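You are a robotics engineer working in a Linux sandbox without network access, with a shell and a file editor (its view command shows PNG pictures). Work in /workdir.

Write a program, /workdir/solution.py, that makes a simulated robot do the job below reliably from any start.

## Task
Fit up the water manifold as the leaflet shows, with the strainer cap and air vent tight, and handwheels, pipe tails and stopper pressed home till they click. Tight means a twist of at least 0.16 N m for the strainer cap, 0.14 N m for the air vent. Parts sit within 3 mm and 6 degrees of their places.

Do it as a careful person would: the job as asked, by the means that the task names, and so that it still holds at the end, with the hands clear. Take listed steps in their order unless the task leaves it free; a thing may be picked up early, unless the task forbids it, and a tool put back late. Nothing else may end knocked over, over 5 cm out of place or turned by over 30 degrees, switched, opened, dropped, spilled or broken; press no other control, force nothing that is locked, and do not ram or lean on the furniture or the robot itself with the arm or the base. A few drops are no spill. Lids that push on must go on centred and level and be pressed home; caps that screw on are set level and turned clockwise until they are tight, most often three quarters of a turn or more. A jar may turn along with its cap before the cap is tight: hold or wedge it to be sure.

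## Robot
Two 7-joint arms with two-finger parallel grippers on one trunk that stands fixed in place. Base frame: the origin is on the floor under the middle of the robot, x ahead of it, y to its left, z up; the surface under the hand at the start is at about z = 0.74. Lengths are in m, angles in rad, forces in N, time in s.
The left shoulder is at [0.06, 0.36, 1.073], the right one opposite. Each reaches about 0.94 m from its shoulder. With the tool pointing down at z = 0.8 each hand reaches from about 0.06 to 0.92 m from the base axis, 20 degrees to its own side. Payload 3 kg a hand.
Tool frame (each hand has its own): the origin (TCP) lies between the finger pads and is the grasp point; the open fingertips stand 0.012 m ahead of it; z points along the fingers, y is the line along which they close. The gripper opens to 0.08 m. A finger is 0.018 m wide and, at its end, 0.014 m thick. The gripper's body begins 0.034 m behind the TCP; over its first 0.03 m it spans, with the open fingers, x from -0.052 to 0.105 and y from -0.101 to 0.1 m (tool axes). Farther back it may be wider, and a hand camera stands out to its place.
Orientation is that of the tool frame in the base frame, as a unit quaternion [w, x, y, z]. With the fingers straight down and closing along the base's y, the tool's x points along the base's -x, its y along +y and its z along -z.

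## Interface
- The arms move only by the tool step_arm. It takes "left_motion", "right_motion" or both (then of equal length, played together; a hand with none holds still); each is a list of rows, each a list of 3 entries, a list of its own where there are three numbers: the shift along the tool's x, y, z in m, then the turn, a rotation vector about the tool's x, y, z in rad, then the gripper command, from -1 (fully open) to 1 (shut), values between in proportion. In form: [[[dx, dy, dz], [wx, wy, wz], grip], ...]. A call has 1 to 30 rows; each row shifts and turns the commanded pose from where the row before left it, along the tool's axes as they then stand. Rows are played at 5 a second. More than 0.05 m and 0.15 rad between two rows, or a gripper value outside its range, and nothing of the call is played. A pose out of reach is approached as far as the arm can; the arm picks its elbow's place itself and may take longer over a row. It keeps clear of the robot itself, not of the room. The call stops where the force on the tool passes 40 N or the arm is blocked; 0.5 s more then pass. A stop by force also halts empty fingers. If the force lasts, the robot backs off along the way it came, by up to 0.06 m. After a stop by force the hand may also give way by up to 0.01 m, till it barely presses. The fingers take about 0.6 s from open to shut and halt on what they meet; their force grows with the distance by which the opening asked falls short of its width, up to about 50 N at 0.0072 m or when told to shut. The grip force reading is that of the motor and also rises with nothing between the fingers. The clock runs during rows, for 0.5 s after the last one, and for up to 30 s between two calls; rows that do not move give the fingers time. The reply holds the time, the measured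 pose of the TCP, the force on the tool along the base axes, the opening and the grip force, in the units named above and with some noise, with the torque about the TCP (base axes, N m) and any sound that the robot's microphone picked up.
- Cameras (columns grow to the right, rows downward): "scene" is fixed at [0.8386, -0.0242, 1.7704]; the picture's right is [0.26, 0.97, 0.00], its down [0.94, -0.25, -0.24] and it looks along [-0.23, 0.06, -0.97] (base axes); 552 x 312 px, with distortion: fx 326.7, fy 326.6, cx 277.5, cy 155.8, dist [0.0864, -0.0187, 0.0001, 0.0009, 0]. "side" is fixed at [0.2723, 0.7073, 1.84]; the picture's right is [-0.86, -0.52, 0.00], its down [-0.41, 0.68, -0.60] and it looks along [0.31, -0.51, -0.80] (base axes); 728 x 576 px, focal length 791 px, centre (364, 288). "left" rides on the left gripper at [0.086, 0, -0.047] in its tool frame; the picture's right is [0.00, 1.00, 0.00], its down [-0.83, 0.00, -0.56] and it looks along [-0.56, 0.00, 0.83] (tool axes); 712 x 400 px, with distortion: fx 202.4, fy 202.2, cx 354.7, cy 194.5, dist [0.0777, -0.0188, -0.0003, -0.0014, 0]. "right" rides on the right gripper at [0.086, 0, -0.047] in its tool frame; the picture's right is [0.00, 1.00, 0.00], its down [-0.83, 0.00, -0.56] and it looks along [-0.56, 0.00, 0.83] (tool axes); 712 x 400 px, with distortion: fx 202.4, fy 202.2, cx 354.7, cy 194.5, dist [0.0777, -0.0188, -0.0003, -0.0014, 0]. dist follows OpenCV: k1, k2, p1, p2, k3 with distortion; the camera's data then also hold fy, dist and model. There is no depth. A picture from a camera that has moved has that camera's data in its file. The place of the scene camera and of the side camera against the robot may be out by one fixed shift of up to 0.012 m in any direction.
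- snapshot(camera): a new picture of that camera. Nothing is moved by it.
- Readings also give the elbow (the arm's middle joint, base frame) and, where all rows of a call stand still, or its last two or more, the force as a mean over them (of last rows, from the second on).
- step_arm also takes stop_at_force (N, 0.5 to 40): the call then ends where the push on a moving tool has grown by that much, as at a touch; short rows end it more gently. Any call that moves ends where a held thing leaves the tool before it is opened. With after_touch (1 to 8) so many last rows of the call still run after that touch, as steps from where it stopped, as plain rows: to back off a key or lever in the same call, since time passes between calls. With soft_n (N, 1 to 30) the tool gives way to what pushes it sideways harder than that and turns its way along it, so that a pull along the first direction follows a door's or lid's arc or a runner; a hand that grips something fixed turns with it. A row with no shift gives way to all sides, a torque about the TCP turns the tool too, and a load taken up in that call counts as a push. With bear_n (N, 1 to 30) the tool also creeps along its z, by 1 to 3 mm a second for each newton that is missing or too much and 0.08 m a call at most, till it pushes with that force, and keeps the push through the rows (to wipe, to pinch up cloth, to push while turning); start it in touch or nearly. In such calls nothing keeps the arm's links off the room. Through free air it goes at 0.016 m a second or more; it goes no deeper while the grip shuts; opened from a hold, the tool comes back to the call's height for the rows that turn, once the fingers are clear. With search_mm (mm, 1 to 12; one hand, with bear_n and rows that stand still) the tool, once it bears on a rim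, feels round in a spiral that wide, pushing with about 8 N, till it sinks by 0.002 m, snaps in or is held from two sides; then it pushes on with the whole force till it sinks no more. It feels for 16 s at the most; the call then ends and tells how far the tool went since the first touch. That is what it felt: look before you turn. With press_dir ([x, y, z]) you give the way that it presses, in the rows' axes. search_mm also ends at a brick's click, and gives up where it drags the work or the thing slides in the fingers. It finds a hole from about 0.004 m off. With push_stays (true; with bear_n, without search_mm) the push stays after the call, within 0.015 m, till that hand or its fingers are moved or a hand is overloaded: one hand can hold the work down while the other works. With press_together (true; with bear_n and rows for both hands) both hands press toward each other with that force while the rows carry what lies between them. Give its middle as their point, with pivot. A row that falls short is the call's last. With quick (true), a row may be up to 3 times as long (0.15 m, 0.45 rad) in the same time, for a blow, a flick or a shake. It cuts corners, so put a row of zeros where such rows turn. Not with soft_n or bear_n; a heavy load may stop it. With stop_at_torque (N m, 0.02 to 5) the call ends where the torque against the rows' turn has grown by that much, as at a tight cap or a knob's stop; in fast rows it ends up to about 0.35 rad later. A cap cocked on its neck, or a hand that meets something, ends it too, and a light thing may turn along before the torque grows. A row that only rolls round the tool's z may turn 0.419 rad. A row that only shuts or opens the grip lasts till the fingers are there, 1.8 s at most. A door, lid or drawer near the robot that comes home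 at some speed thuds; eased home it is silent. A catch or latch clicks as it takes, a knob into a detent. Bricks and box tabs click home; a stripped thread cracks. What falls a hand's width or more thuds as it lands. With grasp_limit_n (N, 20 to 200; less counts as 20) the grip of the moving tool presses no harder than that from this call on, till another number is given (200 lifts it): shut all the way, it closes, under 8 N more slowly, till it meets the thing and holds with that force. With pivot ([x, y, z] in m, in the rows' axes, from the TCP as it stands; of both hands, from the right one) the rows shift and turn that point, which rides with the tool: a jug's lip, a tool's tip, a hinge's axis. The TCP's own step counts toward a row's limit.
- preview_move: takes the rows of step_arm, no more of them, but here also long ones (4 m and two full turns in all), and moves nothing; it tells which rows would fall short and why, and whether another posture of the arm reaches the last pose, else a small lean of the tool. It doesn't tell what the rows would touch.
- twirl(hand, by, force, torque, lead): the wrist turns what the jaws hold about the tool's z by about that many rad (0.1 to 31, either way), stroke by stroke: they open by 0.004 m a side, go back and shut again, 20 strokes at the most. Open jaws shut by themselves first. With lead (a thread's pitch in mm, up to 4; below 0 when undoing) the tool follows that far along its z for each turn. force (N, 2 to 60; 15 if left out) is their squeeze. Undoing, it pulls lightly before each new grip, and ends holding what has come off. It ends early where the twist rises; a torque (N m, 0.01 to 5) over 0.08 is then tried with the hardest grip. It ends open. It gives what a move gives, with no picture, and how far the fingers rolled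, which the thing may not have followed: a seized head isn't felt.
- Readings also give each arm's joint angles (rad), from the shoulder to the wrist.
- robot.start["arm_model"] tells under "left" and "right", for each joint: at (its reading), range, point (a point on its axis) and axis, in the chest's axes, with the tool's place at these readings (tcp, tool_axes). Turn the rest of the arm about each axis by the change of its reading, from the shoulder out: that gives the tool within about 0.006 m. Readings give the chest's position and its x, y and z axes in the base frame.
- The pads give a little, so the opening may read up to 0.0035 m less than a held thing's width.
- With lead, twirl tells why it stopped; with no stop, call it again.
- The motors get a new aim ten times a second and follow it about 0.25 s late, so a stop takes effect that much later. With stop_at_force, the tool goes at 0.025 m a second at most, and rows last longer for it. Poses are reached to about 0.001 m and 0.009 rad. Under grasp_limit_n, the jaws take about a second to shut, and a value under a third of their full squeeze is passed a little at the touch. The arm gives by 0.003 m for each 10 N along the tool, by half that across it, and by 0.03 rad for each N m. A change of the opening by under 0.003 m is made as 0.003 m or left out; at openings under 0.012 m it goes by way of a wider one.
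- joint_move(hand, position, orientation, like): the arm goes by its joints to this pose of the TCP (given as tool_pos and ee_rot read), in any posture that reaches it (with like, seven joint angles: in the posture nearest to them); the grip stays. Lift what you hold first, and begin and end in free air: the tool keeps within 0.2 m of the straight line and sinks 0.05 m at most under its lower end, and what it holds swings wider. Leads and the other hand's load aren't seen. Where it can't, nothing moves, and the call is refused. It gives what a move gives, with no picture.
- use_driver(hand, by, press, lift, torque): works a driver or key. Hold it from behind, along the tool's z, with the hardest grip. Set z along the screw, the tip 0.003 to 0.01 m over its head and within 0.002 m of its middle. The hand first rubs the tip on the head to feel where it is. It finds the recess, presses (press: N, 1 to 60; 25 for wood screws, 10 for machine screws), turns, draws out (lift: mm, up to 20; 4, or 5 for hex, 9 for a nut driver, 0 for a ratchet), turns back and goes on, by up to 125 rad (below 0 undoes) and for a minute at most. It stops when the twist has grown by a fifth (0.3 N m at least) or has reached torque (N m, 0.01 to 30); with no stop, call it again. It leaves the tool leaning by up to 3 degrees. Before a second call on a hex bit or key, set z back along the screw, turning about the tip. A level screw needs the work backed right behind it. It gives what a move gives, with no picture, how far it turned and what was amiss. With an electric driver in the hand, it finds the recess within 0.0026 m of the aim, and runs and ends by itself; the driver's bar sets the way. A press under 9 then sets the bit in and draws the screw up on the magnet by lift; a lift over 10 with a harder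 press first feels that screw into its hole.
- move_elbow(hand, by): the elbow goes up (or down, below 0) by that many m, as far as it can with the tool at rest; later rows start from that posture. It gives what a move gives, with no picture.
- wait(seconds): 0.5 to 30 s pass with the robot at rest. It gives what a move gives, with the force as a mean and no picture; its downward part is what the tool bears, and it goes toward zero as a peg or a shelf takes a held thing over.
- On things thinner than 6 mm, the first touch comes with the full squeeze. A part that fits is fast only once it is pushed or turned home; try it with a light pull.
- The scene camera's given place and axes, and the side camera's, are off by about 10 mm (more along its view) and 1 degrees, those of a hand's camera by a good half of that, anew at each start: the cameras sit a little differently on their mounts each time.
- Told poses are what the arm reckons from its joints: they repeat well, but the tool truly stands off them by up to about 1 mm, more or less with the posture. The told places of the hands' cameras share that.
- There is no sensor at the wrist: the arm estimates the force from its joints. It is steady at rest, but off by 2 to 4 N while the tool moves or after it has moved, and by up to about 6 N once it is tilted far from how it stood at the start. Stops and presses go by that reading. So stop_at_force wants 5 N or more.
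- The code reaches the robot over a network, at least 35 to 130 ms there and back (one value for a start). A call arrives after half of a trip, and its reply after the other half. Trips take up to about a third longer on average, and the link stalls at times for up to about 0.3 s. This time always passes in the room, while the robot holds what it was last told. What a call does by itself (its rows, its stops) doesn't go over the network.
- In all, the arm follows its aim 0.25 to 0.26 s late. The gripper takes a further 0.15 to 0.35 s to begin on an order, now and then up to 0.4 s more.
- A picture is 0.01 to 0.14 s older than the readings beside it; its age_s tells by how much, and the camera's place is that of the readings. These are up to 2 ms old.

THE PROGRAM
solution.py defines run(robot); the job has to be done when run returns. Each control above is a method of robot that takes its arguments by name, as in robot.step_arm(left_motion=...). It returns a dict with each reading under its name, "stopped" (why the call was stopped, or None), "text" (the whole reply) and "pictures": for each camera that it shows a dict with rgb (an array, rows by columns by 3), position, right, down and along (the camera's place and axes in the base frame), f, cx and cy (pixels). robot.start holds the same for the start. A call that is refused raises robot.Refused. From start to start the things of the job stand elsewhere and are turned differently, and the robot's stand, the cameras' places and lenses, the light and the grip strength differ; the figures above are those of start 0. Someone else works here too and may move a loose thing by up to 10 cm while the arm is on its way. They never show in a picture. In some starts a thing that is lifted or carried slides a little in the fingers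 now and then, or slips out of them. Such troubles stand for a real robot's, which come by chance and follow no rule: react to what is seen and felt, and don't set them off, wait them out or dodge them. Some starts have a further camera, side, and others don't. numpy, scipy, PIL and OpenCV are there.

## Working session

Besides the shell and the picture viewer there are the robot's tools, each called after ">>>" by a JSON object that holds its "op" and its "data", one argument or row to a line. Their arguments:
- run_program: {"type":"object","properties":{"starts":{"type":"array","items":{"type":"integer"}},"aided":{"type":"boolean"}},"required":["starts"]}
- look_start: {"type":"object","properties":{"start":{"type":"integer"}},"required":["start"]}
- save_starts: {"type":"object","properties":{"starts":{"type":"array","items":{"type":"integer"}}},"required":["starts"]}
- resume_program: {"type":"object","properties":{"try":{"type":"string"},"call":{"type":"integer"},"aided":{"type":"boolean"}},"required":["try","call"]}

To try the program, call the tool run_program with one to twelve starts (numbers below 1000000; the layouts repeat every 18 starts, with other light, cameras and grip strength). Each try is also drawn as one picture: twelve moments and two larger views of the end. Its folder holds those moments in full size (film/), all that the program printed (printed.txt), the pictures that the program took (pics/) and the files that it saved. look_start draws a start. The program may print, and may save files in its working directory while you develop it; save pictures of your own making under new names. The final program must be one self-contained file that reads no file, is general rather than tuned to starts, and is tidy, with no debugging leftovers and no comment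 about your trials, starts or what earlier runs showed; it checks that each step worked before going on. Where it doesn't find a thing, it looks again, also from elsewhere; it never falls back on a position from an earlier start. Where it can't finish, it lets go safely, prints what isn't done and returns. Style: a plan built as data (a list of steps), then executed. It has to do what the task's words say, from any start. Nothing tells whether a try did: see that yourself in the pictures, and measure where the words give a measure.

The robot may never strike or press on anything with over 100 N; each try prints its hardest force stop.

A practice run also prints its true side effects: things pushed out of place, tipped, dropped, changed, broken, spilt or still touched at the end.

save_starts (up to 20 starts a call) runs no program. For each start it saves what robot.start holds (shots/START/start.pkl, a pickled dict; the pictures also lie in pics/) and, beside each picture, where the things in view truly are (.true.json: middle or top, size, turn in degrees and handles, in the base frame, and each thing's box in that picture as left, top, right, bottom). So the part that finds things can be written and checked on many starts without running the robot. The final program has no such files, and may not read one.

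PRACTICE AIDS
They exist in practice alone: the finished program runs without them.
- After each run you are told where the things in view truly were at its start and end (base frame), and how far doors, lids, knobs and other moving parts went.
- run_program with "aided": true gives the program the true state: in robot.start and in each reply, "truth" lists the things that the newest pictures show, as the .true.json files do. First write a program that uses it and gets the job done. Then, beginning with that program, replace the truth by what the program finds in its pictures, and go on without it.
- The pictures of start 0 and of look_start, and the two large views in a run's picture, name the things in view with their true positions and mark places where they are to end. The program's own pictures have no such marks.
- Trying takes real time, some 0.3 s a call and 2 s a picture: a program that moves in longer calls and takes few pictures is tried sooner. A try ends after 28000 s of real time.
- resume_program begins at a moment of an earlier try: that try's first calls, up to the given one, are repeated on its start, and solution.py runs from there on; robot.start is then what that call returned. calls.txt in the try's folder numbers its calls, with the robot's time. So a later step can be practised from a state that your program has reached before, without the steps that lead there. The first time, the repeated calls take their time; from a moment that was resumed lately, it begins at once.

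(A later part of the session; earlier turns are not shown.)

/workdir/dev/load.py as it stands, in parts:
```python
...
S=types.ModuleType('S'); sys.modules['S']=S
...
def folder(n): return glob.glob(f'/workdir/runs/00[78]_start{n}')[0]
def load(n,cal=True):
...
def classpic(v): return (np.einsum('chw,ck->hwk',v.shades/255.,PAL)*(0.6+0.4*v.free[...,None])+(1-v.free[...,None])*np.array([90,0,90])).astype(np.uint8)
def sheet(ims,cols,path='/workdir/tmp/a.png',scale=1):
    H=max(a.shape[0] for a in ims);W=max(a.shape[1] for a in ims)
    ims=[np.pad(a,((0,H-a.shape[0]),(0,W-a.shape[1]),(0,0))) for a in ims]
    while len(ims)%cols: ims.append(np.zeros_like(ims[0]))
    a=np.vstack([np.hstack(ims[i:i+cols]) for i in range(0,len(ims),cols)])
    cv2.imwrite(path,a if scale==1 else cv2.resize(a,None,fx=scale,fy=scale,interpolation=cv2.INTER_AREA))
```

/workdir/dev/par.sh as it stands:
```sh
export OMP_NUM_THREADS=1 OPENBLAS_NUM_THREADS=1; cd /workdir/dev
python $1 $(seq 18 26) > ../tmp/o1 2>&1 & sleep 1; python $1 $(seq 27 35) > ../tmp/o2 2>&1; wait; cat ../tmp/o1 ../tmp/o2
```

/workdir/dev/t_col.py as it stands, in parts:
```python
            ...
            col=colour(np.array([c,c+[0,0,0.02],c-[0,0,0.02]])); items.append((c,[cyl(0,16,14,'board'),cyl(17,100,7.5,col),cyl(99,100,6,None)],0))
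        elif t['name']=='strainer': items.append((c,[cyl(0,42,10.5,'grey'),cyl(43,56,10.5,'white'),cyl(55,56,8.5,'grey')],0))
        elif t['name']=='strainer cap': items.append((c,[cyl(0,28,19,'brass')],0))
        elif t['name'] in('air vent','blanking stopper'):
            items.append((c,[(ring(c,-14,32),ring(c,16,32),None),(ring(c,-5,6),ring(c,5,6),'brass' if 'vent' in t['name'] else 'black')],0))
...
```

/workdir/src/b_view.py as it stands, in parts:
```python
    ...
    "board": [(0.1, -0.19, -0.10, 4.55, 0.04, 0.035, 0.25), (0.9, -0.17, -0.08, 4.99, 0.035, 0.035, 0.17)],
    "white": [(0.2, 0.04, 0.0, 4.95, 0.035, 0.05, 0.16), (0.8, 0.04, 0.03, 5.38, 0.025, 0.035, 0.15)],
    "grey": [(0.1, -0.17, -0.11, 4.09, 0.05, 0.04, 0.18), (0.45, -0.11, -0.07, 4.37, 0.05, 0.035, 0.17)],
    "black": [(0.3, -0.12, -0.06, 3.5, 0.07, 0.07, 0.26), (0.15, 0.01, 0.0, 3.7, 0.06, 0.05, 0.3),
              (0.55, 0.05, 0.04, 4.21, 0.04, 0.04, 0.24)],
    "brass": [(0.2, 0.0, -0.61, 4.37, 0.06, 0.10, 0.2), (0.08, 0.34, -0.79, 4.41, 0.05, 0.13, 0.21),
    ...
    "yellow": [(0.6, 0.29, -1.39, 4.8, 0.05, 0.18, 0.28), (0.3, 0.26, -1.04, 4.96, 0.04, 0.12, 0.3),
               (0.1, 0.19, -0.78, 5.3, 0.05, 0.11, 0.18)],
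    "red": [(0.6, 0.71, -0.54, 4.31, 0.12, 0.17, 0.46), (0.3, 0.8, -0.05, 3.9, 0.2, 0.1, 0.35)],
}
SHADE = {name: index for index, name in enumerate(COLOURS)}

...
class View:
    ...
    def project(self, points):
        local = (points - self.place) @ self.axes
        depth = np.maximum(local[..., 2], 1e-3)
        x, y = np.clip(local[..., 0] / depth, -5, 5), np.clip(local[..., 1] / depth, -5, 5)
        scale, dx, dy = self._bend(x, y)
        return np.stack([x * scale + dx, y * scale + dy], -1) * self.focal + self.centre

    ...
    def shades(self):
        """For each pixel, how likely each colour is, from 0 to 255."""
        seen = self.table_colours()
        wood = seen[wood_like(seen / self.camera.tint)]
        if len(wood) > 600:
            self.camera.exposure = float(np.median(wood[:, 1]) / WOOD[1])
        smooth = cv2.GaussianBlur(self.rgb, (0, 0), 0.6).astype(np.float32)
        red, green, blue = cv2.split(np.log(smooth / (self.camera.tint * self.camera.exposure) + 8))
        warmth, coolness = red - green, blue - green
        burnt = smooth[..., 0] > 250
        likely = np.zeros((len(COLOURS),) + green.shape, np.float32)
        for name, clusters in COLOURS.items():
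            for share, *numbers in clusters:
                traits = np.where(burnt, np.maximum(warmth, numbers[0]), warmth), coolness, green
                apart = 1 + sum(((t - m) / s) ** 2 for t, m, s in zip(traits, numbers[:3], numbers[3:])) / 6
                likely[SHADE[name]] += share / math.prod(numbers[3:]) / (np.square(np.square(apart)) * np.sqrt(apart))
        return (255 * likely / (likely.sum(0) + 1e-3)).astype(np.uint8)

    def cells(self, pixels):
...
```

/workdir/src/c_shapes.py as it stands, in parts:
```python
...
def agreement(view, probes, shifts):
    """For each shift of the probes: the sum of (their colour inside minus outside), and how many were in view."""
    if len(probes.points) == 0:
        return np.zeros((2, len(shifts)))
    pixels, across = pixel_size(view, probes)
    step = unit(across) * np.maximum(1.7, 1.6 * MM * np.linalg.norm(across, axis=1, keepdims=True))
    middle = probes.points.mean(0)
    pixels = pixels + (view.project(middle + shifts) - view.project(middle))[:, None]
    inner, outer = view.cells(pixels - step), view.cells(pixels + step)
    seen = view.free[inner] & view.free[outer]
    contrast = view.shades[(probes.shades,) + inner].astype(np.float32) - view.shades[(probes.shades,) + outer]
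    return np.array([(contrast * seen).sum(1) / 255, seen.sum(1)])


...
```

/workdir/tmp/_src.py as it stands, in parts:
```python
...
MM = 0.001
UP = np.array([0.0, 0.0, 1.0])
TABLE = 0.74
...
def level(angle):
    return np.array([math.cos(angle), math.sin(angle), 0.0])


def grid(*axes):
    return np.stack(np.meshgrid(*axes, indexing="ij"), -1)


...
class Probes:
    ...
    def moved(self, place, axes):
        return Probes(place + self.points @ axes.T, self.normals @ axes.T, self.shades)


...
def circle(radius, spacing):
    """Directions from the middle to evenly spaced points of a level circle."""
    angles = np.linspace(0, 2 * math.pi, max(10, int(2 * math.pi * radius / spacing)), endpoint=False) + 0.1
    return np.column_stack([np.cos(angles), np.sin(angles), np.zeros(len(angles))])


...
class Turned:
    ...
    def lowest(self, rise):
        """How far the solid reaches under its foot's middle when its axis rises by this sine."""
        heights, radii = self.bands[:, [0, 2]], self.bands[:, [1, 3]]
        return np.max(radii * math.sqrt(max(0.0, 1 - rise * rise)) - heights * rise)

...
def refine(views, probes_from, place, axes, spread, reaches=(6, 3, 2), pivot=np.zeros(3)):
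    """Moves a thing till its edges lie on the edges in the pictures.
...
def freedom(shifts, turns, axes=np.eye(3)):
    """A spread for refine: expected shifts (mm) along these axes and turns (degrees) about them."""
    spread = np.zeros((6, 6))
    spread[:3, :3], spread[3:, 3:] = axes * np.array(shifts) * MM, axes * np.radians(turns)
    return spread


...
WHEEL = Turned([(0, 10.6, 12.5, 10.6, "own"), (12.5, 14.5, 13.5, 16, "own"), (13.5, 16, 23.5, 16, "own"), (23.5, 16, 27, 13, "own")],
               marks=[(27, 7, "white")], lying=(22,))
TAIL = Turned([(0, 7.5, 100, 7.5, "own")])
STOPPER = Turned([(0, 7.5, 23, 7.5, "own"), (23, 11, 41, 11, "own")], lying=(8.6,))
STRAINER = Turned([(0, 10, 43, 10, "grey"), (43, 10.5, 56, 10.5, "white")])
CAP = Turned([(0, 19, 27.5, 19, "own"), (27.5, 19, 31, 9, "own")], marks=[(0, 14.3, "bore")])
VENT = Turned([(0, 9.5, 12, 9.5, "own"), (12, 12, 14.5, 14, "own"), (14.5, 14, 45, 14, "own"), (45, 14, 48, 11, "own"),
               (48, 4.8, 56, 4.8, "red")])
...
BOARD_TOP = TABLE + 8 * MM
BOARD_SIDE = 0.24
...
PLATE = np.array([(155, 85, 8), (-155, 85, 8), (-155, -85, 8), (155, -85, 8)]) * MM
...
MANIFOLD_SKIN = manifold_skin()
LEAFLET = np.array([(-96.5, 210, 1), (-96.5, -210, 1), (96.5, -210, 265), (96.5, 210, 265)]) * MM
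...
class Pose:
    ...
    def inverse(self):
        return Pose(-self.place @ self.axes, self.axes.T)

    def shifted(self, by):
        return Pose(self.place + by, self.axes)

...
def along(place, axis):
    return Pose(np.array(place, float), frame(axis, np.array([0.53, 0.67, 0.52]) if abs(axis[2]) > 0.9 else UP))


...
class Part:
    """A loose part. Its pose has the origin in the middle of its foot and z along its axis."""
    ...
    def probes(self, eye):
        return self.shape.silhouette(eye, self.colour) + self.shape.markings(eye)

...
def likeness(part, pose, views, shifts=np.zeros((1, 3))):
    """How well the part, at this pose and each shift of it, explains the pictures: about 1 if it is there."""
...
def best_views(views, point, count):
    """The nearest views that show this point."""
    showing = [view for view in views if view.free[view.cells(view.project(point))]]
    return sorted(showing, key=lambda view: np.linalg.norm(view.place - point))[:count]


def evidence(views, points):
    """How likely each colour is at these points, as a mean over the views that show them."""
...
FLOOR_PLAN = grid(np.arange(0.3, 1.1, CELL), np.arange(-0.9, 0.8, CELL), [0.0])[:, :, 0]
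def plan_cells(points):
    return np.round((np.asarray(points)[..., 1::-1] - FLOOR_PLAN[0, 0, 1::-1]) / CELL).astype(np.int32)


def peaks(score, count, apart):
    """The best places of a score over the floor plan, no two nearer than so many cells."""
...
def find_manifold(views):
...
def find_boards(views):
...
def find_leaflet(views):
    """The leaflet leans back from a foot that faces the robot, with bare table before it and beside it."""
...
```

```bash
cd /workdir && cat > src/e_scene.py <<'E'


# ---------------------------------------------------------------- what is known about the table

FOUND = 0.5


def within(pose, half_x, half_y, points):
    local = pose.inverse() @ points
    return (abs(local[..., 0]) < half_x) & (abs(local[..., 1]) < half_y)


class Scene:
    def __init__(self, parts):
        self.parts = parts
        self.manifold = self.leaflet = None
        self.boards = []
        self.table = np.zeros(FLOOR_PLAN.shape[:2], np.uint8)
        self.cups = self.clutter = np.zeros((0, 3))

    def read(self, views):
        """Finds the table, the large things on it and all loose parts."""
        self.manifold, self.boards, self.leaflet = find_manifold(views), find_boards(views), find_leaflet(views)
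        seen = evidence(views, FLOOR_PLAN + TABLE * UP)
        bare = cv2.morphologyEx(np.uint8(seen["wood"] + seen["board"] > 0.7), cv2.MORPH_OPEN, np.ones((5, 5), np.uint8))
        _, labels = cv2.connectedComponents(cv2.dilate(bare, np.ones((3, 3), np.uint8)))
        largest = bare & (labels == np.bincount(labels[bare > 0]).argmax())
        cv2.fillConvexPoly(self.table, cv2.convexHull(cv2.findNonZero(largest)), 1)
        cloth = FLOOR_PLAN[::2, ::2][cv2.erode(np.uint8(seen["red"] > 0.5), np.ones((7, 7), np.uint8))[::2, ::2] > 0]
        self.clutter = np.zeros((0, 3))
        if len(cloth):
            heap = grid(*(np.arange(cloth[:, k].min() - 0.03, cloth[:, k].max() + 0.03, 0.008) for k in (0, 1)),
                        TABLE + np.arange(0.004, 0.16, 0.012))
            solid = np.logical_and.accumulate(evidence(views, heap)["red"] > 0.5, axis=2)
            self.clutter = heap[solid & ~np.roll(solid, -1, 2)]
        self.find(self.loose(), views)

    def loose(self):
        return [part for part in self.parts if not part.fitted]

    def ground(self, points):
        """The height of whatever flat thing lies under these points."""
        raised = within(self.manifold, *PLATE[0, :2], points)
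        for board in self.boards:
            raised |= within(board, BOARD_SIDE / 2, BOARD_SIDE / 2, points)
        return np.where(raised, BOARD_TOP, TABLE)

    def rest_poses(self, shape, spot):
        """The ways in which a shape can rest with its middle over this spot."""
        axes = [UP] if shape is TAIL else [UP, -UP]
        for rise in shape.lying:
            axes += [level(angle) * math.cos(rise) + UP * math.sin(rise) for angle in np.arange(8 if shape is TAIL else 16) * math.pi / 8]
        return [along((spot - axis * shape.length / 2) * [1, 1, 0] + UP * (self.ground(spot) + shape.lowest(axis[2])), axis) for axis in axes]

    def settle(self, part, pose, views, reaches=(5, 3, 2)):
        """The pose near this one that fits the pictures best."""
        pivot = UP * part.shape.length / 2
        spread = freedom((5, 5, 4), (1, 1, 0)) if abs(pose.axis[2]) > 0.95 else freedom((5, 5, 3), (6, 6, 15))
        pose = Pose(*refine(views, part.probes, pose.place, pose.axes, spread, reaches, pivot))
        middle = part.middle(pose)
        for axis in (UP, -UP):
            for height in (TABLE, BOARD_TOP):
                flat = along(middle * [1, 1, 0] + UP * (height + part.shape.length / 2) - axis * part.shape.length / 2, axis)
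                if pose.axis @ axis > 0.997 and abs(part.middle(flat)[2] - middle[2]) < 3.5 * MM:
                    return Pose(*refine(views, part.probes, flat.place, flat.axes, freedom((3, 3, 0.2), (0, 0, 0)), (3, 2), pivot))
        return pose

    def candidates(self, part, views, layers, area):
        shifts = grid(np.arange(-9, 10, 3) * MM, np.arange(-9, 10, 3) * MM, [0.0]).reshape(-1, 3)
        if part.shape is STRAINER:
            scores = [layers[2]["white"] * layers[1]["grey"], layers[0]["grey"]]
        else:
            scores = [layers[0][part.colour], layers[2 if part.shape is TAIL else 1][part.colour]]
        seeds = []
        for score in scores:
            for strength, spot in peaks(cv2.GaussianBlur(score * area, (0, 0), 1.3), 4, 6):
                if strength > 0.2 and all(np.linalg.norm(spot - seed) > 9 * MM for seed in seeds):
                    seeds.append(spot)
        rough = []
        for spot in seeds:
            near = best_views(views, spot + (TABLE + 0.02) * UP, 5)
            for pose in self.rest_poses(part.shape, spot):
                score = likeness(part, pose, near[:4], shifts)
                rough.append((score.max(), pose.shifted(shifts[score.argmax()]), near))
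        for _, pose, near in sorted(rough, key=lambda each: -each[0])[:8]:
            pose = self.settle(part, pose, near)
            yield likeness(part, pose, near)[0], part, pose

    def find(self, parts, views, area=True):
        """Looks for these parts anywhere on the table; the best likenesses take their places first."""
        layers = [evidence(views, FLOOR_PLAN + (TABLE + height) * UP) for height in (0.014, 0.026, 0.058)]
        taken = self.table * 0
        for cell in plan_cells(self.manifold @ MANIFOLD_SKIN):
            cv2.circle(taken, tuple(int(k) for k in cell), 1, 1, -1)
        area = area & (self.table > taken) & ~within(self.leaflet, -LEAFLET[0, 0], LEAFLET[0, 1], FLOOR_PLAN)
        options = [option for part in parts for option in self.candidates(part, views, layers, area)]
        for part in parts:
            part.pose = None
        for score, part, pose in sorted(options, key=lambda each: -each[0]):
            if score > FOUND and part.pose is None and all(
                    other.pose is None or np.linalg.norm(other.middle() - part.middle(pose)) > 14 * MM for other in self.parts):
                part.pose = pose
        return options


def make_parts():
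    parts = [Part("strainer", STRAINER, "grey"), Part("strainer cap", CAP, "brass"), Part("air vent", VENT, "brass"),
             Part("stopper", STOPPER, "black")]
    parts += [Part(f"{colour} handwheel", WHEEL, colour) for colour in ("blue", "green", "yellow", "black")]
    return parts + [Part(f"{colour} pipe tail", TAIL, colour) for colour in ("blue", "green", "yellow")]
E
cd dev; cat >> load.py <<'E'
def kind(p): return 'handwheel' if 'wheel' in p.name else 'pipe tail' if 'tail' in p.name else 'blanking stopper' if 'stopper' in p.name else p.name
def nearest_truth(p,T):
    c=p.middle(); t=min([t for t in T if t['name']==kind(p)],key=lambda t:np.linalg.norm(c-t['centre'])); return t,(c-t['centre'])*1e3,np.degrees(np.arccos(p.pose.axis[2]))
def overlay(v,pr,k=6,half=48,centre=None,reach=2):
    uv=v.project(pr.points); c=np.round(uv.mean(0) if centre is None else v.project(centre)).astype(int)
    im=cv2.getRectSubPix(v.rgb[...,::-1].copy(),(2*half+1,2*half+1),tuple(map(float,c))); im=cv2.resize(im,None,fx=k,fy=k,interpolation=cv2.INTER_CUBIC)
    for u in uv: cv2.circle(im,tuple(np.round(((u-c+half+0.5)*k-0.5)).astype(int).tolist()),1,(255,0,255),-1)
    return im
E
cat > t_parts.py <<'E'
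from load import *
for n in map(int,sys.argv[1:]):
    cams,vs,T=load(n); sur=[v for v in vs if 'sur' in v.name]; t=time.time()
    sc=S.Scene(S.make_parts()); keep={}
    f0=sc.find; sc.find=lambda *a: keep.update(o=f0(*a))
    sc.read(sur); out=[]; worst=0; low=(9,); gap=(9,)
    for p in sc.parts:
        o=sorted([(s,q) for s,pp,q in keep['o'] if pp is p],key=lambda e:-e[0])
        if p.pose is None: out.append(f'{p.name} MISSING {[round(s,2) for s,q in o]}'); continue
        tr,e,tilt=nearest_truth(p,T); s=[s for s,q in o if q is p.pose][0]
        alt=max([s for s,q in o if np.linalg.norm(p.middle(q)-p.middle())>0.008 or q.axis@p.pose.axis<0.9]+[0])
        worst=max(worst,np.linalg.norm(e)); low=min(low,(round(float(s),2),p.name)); gap=min(gap,(round(float(s-alt),2),p.name))
        if np.linalg.norm(e)>3 or abs(tilt-tr['tilt'])>4: out.append(f'{p.name} e{e.round(1)} tilt {tilt:.0f}/{tr["tilt"]} s{s:.2f}/{alt:.2f}')
    print(n,f'{time.time()-t:.0f}s worst {worst:.1f} low',low,'gap',gap,len(sc.clutter),out,flush=True)
    del sc.find; pickle.dump(sc,open(folder(n)+'/scene.pkl','wb'))
E
bash par.sh t_parts.py
```

```text
18 11s worst 14.4 low (0.61, 'black handwheel') gap (0.02, 'blue pipe tail') 660 ['stopper MISSING [np.float64(0.46), np.float64(0.45), np.float64(0.35), np.float64(0.35), np.float64(0.34), np.float64(0.3), np.float64(0.29), np.float64(0.26)]', 'blue pipe tail e[ 0.4 -1.2 14.4] tilt 1/0 s0.79/0.78', 'yellow pipe tail MISSING [np.float64(0.47), np.float64(0.4), np.float64(0.21), np.float64(0.2), np.float64(0.14), np.float64(0.13), np.float64(0.13), np.float64(0.11)]']
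19 11s worst 13.7 low (0.54, 'stopper') gap (0.02, 'green pipe tail') 904 ['yellow pipe tail e[ 0.9  0.6 13.7] tilt 1/0 s0.63/0.56']
20 11s worst 1.9 low (0.6, 'stopper') gap (0.0, 'blue pipe tail') 691 ['black handwheel MISSING [np.float64(0.49), np.float64(0.44), np.float64(0.44), np.float64(0.43), np.float64(0.37), np.float64(0.36), np.float64(0.31), np.float64(0.3)]']
21 11s worst 1.6 low (0.56, 'yellow pipe tail') gap (0.15, 'black handwheel') 539 ['stopper MISSING [np.float64(0.5), np.float64(0.43), np.float64(0.36), np.float64(0.33), np.float64(0.32), np.float64(0.27), np.float64(0.25), np.float64(0.24)]']
22 11s worst 16.4 low (0.52, 'yellow pipe tail') gap (0.01, 'blue pipe tail') 696 ['blue pipe tail e[-0.2 -1.1 15.1] tilt 1/0 s0.79/0.77', 'yellow pipe tail e[ 0.6 -0.9 16.3] tilt 0/0 s0.52/0.50']
23 11s worst 11.5 low (0.58, 'stopper') gap (0.01, 'blue pipe tail') 694 ['blue pipe tail e[ 0.3 -1.7 11.4] tilt 0/0 s0.76/0.76']
24 11s worst 1.9 low (0.54, 'stopper') gap (0.0, 'blue pipe tail') 748 ['stopper e[ 0.3  0.8 -1.7] tilt 86/90 s0.54/0.31', 'black handwheel MISSING [np.float64(0.35), np.float64(0.3), np.float64(0.3), np.float64(0.29), np.float64(0.26), np.float64(0.25), np.float64(0.23), np.float64(0.2)]']
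25 11s worst 1.5 low (0.51, 'yellow pipe tail') gap (0.05, 'yellow pipe tail') 792 []
26 12s worst 16.9 low (0.67, 'strainer') gap (0.02, 'yellow pipe tail') 667 ['stopper MISSING [np.float64(0.45), np.float64(0.44), np.float64(0.35), np.float64(0.33), np.float64(0.33), np.float64(0.32), np.float64(0.31), np.float64(0.3)]', 'blue pipe tail e[-0.3 -3.7 -0.1] tilt 0/0 s0.76/0.41', 'yellow pipe tail e[ 0.4 -1.3 16.9] tilt 0/0 s0.69/0.67']
27 11s worst 1.8 low (0.57, 'black handwheel') gap (0.04, 'black handwheel') 588 ['stopper MISSING [np.float64(0.39), np.float64(0.37), np.float64(0.36), np.float64(0.31), np.float64(0.3), np.float64(0.28), np.float64(0.28), np.float64(0.2)]']
28 12s worst 14.9 low (0.54, 'yellow pipe tail') gap (0.01, 'blue pipe tail') 883 ['blue pipe tail e[-0.2 -0.7 14.8] tilt 0/0 s0.82/0.80']
29 11s worst 13.7 low (0.52, 'stopper') gap (0.01, 'green pipe tail') 689 ['yellow pipe tail e[ 0.2  1.7 13.6] tilt 1/0 s0.56/0.54']
30 12s worst 14.0 low (0.6, 'stopper') gap (0.02, 'yellow pipe tail') 808 ['yellow pipe tail e[-0.5  0.4 13.9] tilt 0/0 s0.68/0.65']
31 11s worst 1.4 low (0.67, 'yellow pipe tail') gap (0.15, 'black handwheel') 694 ['stopper MISSING [np.float64(0.43), np.float64(0.43), np.float64(0.33), np.float64(0.31), np.float64(0.24), np.float64(0.23), np.float64(0.22), np.float64(0.22)]']
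32 11s worst 14.8 low (0.55, 'yellow pipe tail') gap (0.01, 'yellow pipe tail') 809 ['yellow pipe tail e[ 1.7 -0.3 14.7] tilt 1/0 s0.55/0.54']
33 11s worst 5.6 low (0.64, 'strainer') gap (0.04, 'black handwheel') 736 ['stopper MISSING [np.float64(0.4), np.float64(0.38), np.float64(0.37), np.float64(0.28), np.float64(0.28), np.float64(0.24), np.float64(0.21), np.float64(0.17)]', 'black handwheel e[ 2.8 -1.1  4.8] tilt 178/0 s0.65/0.61', 'yellow pipe tail MISSING [np.float64(0.41), np.float64(0.41), np.float64(0.4), np.float64(0.16), np.float64(0.1), np.float64(0.09), np.float64(0.09), np.float64(0.09)]']
34 11s worst 13.5 low (0.51, 'stopper') gap (0.02, 'blue pipe tail') 595 ['black handwheel MISSING [np.float64(0.28), np.float64(0.27), np.float64(0.21), np.float64(0.21), np.float64(0.19), np.float64(0.17), np.float64(0.14), np.float64(0.05)]', 'blue pipe tail e[-1.3 -0.4 13.5] tilt 0/0 s0.84/0.82', 'yellow pipe tail MISSING [np.float64(0.46), np.float64(0.17), np.float64(0.13), np.float64(0.11), np.float64(0.11), np.float64(0.11), np.float64(0.1), np.float64(0.08)]']
35 12s worst 14.0 low (0.54, 'black handwheel') gap (0.02, 'black handwheel') 645 ['stopper MISSING [np.float64(0.26), np.float64(0.25), np.float64(0.22), np.float64(0.21), np.float64(0.21), np.float64(0.2), np.float64(0.16), np.float64(0.16)]', 'yellow handwheel MISSING [np.float64(0.34), np.float64(0.33), np.float64(0.31), np.float64(0.28), np.float64(0.28), np.float64(0.26), np.float64(0.23), np.float64(0.21)]', 'black handwheel e[-0.5 -1.   8.9] tilt 178/0 s0.54/0.53', 'blue pipe tail e[-0.5 -0.5 14. ] tilt 0/0 s0.84/0.81', 'yellow pipe tail MISSING [np.float64(0.31), np.float64(0.15), np.float64(0.12), np.float64(0.1), np.float64(0.09), np.float64(0.09), np.float64(0.09), np.float64(0.08)]']
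```

```bash
cd /workdir/dev && python - <<'E'
from load import *
ims=[]
def crop(a,v,c,half=28,k=4):
    u=v.project(np.array(c)); return cv2.resize(cv2.getRectSubPix(np.ascontiguousarray(a),(2*half,2*half),tuple(map(float,u))),None,fx=k,fy=k,interpolation=cv2.INTER_NEAREST)
for n,c in((35,[0.774,-0.294,0.759]),(27,[0.613,-0.306,0.759]),(34,[0.65,0.306,0.761]),(24,[0.656,0.274,0.761]),(35,[0.714,-0.253,0.798]),(33,[0.67,-0.329,0.798]),(35,[0.878,0.507,0.753])):
    cams,vs,T=load(n); sur=[v for v in vs if 'sur' in v.name]
    V=S.best_views(sur,np.array(c),4); print(len(V))
    for k in range(4): v=V[min(k,len(V)-1)]; ims+=[crop(v.rgb[...,::-1],v,c),crop(classpic(v),v,c)]
sheet(ims,8)
E
```

```text
4
4
4
4
4
4
4
```

View /workdir/tmp/a.png

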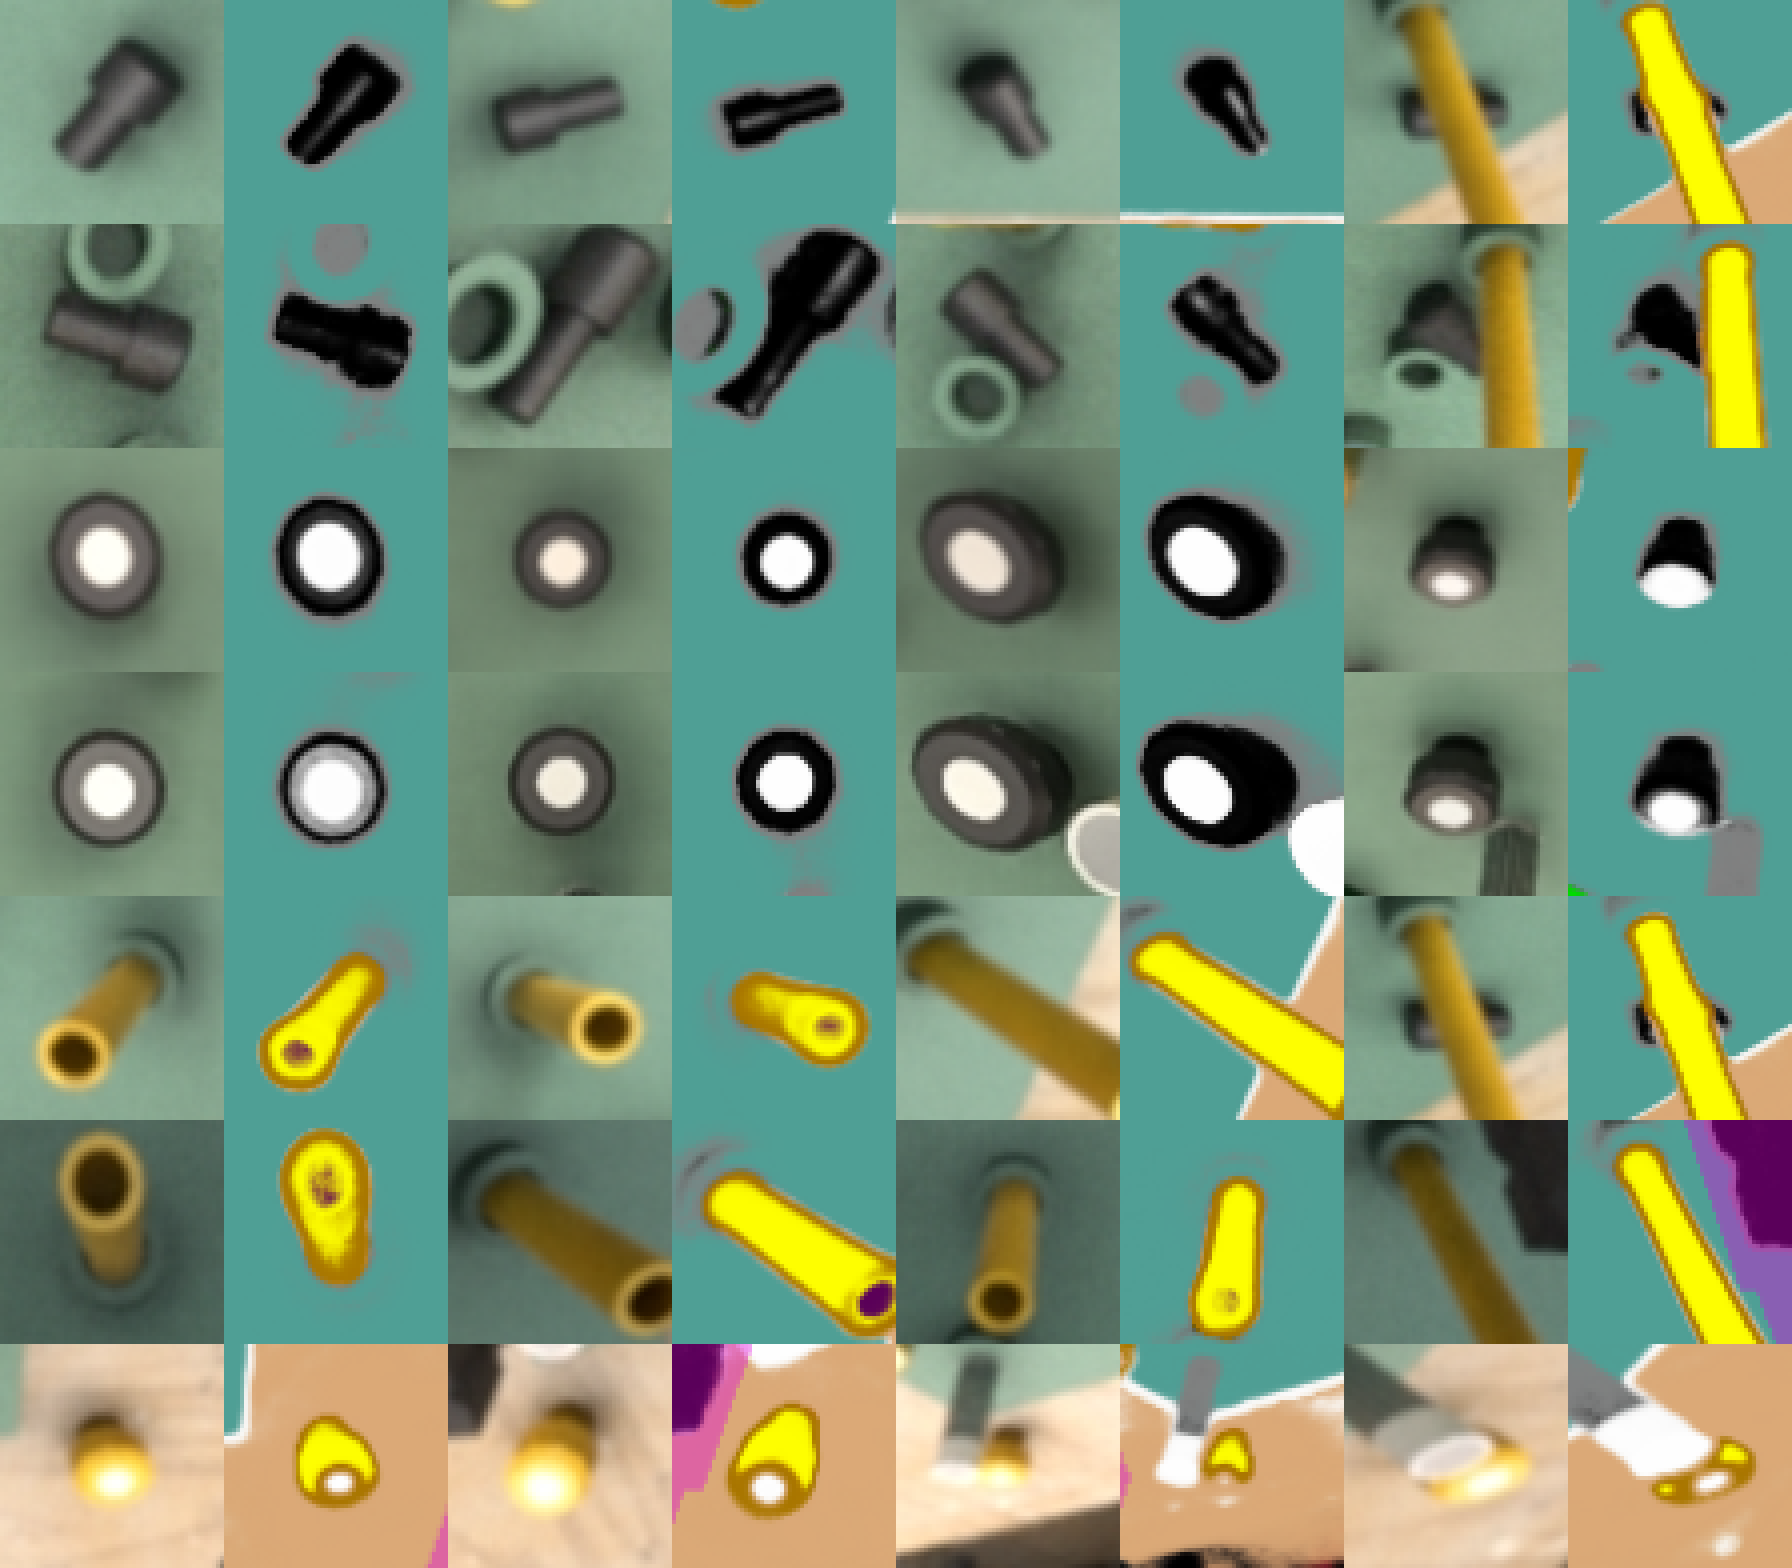

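```bash
cd /workdir && python - <<'E'
s=open('src/b_view.py').read()
s=s.replace('''SHADE = {name''','''# Blurred edges and highlights of the first colour pass for the second, which then counts this much.
KIN = {("yellow", "brass"): 0.75, ("yellow", "bore"): 0.7, ("brass", "yellow"): 0.3, ("black", "grey"): 0.55, ("grey", "black"): 0.5}
SHADE = {name''')
s=s.replace('''        return (255 * likely / (likely.sum(0) + 1e-3)).astype(np.uint8)
''','''        likely *= 255 / (likely.sum(0) + 1e-3)
        shades = likely.copy()
        for (name, kin), share in KIN.items():
            shades[SHADE[name]] += share * likely[SHADE[kin]]
        return shades.astype(np.uint8)
''')
s=s.replace('''"white": [(0.2, 0.04, 0.0, 4.95, 0.035, 0.05, 0.16),''','''"white": [(0.2, 0.04, 0.0, 5.05, 0.035, 0.05, 0.13),''')
s=s.replace('''(0.55, 0.05, 0.04, 4.21, 0.04, 0.04, 0.24)]''','''(0.6, 0.04, 0.04, 4.35, 0.04, 0.04, 0.27)]''')
s=s.replace('''(0.1, 0.19, -0.78, 5.3, 0.05, 0.11, 0.18)]''','''(0.15, 0.17, -0.75, 5.35, 0.05, 0.14, 0.16)]''')
open('src/b_view.py','w').write(s)
s=open('src/c_shapes.py').read()
s=s.replace("np.maximum(1.7, 1.6 * MM","np.maximum(2.0, 1.6 * MM")
open('src/c_shapes.py','w').write(s)
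s=open('src/e_scene.py').read()
a=s.index('        pivot = UP * part.shape.length / 2'); b=s.index('    def candidates')
s=s[:a]+'''        if abs(pose.axis[2]) < 0.97:
            pivot = UP * part.shape.length / 2
            return Pose(*refine(views, part.probes, pose.place, pose.axes, freedom((5, 5, 3), (6, 6, 15)), reaches, pivot))
        pivot = UP * part.shape.length * (pose.axis[2] < 0)
        lean = 2 if part.shape is TAIL else 0
        for steps in (reaches[:-1], reaches[-2:]):
            pose = pose.shifted(UP * (self.ground(pose @ pivot) - (pose @ pivot)[2]))
            pose = Pose(*refine(views, part.probes, pose.place, pose.axes, freedom((5, 5, 0.2), (lean, lean, 0)), steps, pivot))
        return pose

'''+s[b:]
open('src/e_scene.py','w').write(s)
E
cd dev; sed -i 's/{\[round(s,2) for s,q in o\]}/{[round(float(s),2) for s,q in o[:3]]}/' t_parts.py; bash par.sh t_parts.py
```

```text
18 11s worst 2.1 low (0.67, 'stopper') gap (0.23, 'stopper') 660 []
19 11s worst 2.1 low (0.64, 'stopper') gap (0.21, 'stopper') 904 []
20 11s worst 1.9 low (0.7, 'stopper') gap (0.23, 'strainer cap') 691 []
21 11s worst 1.6 low (0.62, 'stopper') gap (0.17, 'stopper') 539 []
22 10s worst 4.5 low (0.53, 'stopper') gap (0.17, 'stopper') 696 ['stopper e[ 0.1 -1.9 -1.1] tilt 85/90 s0.53/0.36', 'blue pipe tail e[ 0.4 -4.4 -0.4] tilt 6/0 s0.86/0.38']
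23 10s worst 1.8 low (0.68, 'stopper') gap (0.14, 'stopper') 694 []
24 11s worst 1.4 low (0.61, 'stopper') gap (0.17, 'blue handwheel') 748 []
25 10s worst 1.5 low (0.51, 'stopper') gap (0.15, 'stopper') 792 []
26 12s worst 4.8 low (0.51, 'stopper') gap (0.13, 'stopper') 666 ['blue pipe tail e[-0.3 -4.8 -0.2] tilt 5/0 s0.86/0.42']
27 11s worst 1.8 low (0.55, 'stopper') gap (0.16, 'stopper') 587 []
28 12s worst 2.7 low (0.56, 'stopper') gap (0.09, 'stopper') 883 []
29 11s worst 1.8 low (0.51, 'stopper') gap (0.16, 'stopper') 689 ['stopper e[0.1 0.9 0.1] tilt 86/90 s0.51/0.36']
30 11s worst 1.2 low (0.66, 'stopper') gap (0.16, 'blue handwheel') 808 []
31 11s worst 1.4 low (0.51, 'stopper') gap (0.15, 'stopper') 694 []
32 10s worst 2.6 low (0.61, 'stopper') gap (0.15, 'yellow handwheel') 809 []
33 10s worst 2.7 low (0.52, 'stopper') gap (0.11, 'stopper') 736 []
34 11s worst 1.8 low (0.68, 'stopper') gap (0.11, 'yellow handwheel') 595 []
35 11s worst 1.9 low (0.55, 'stopper') gap (0.14, 'yellow handwheel') 645 []
```

```bash
cd /workdir/dev && python - <<'E'
from load import *
ims=[]
for n,names in((22,['blue pipe tail','stopper']),(26,['blue pipe tail','stopper']),(25,['stopper','air vent']),(28,['air vent','strainer']),(23,['strainer cap','green handwheel']),(24,['blue handwheel','strainer'])):
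    cams,vs,T=load(n); sc=pickle.load(open(folder(n)+'/scene.pkl','rb'))
    for name in names:
        p=[p for p in sc.parts if p.name==name][0]; V=S.best_views(vs,p.middle(),4)
        p.shape={'pipe tail':S.TAIL,'handwheel':S.WHEEL}.get(kind(p),p.shape)
        pose=sc.settle(p,p.pose,V)
        for v in V[:3]:
            half=int(np.clip(0.75*p.shape.length*205/np.linalg.norm(v.place-p.middle())+12,25,100))
            ims.append(cv2.resize(overlay(v,p.probes(pose.inverse()@v.place).moved(pose.place,pose.axes),k=max(2,160//half),half=half,centre=p.middle()),(310,310)))
sheet(ims,6)
E
```

```text
(no output)
```

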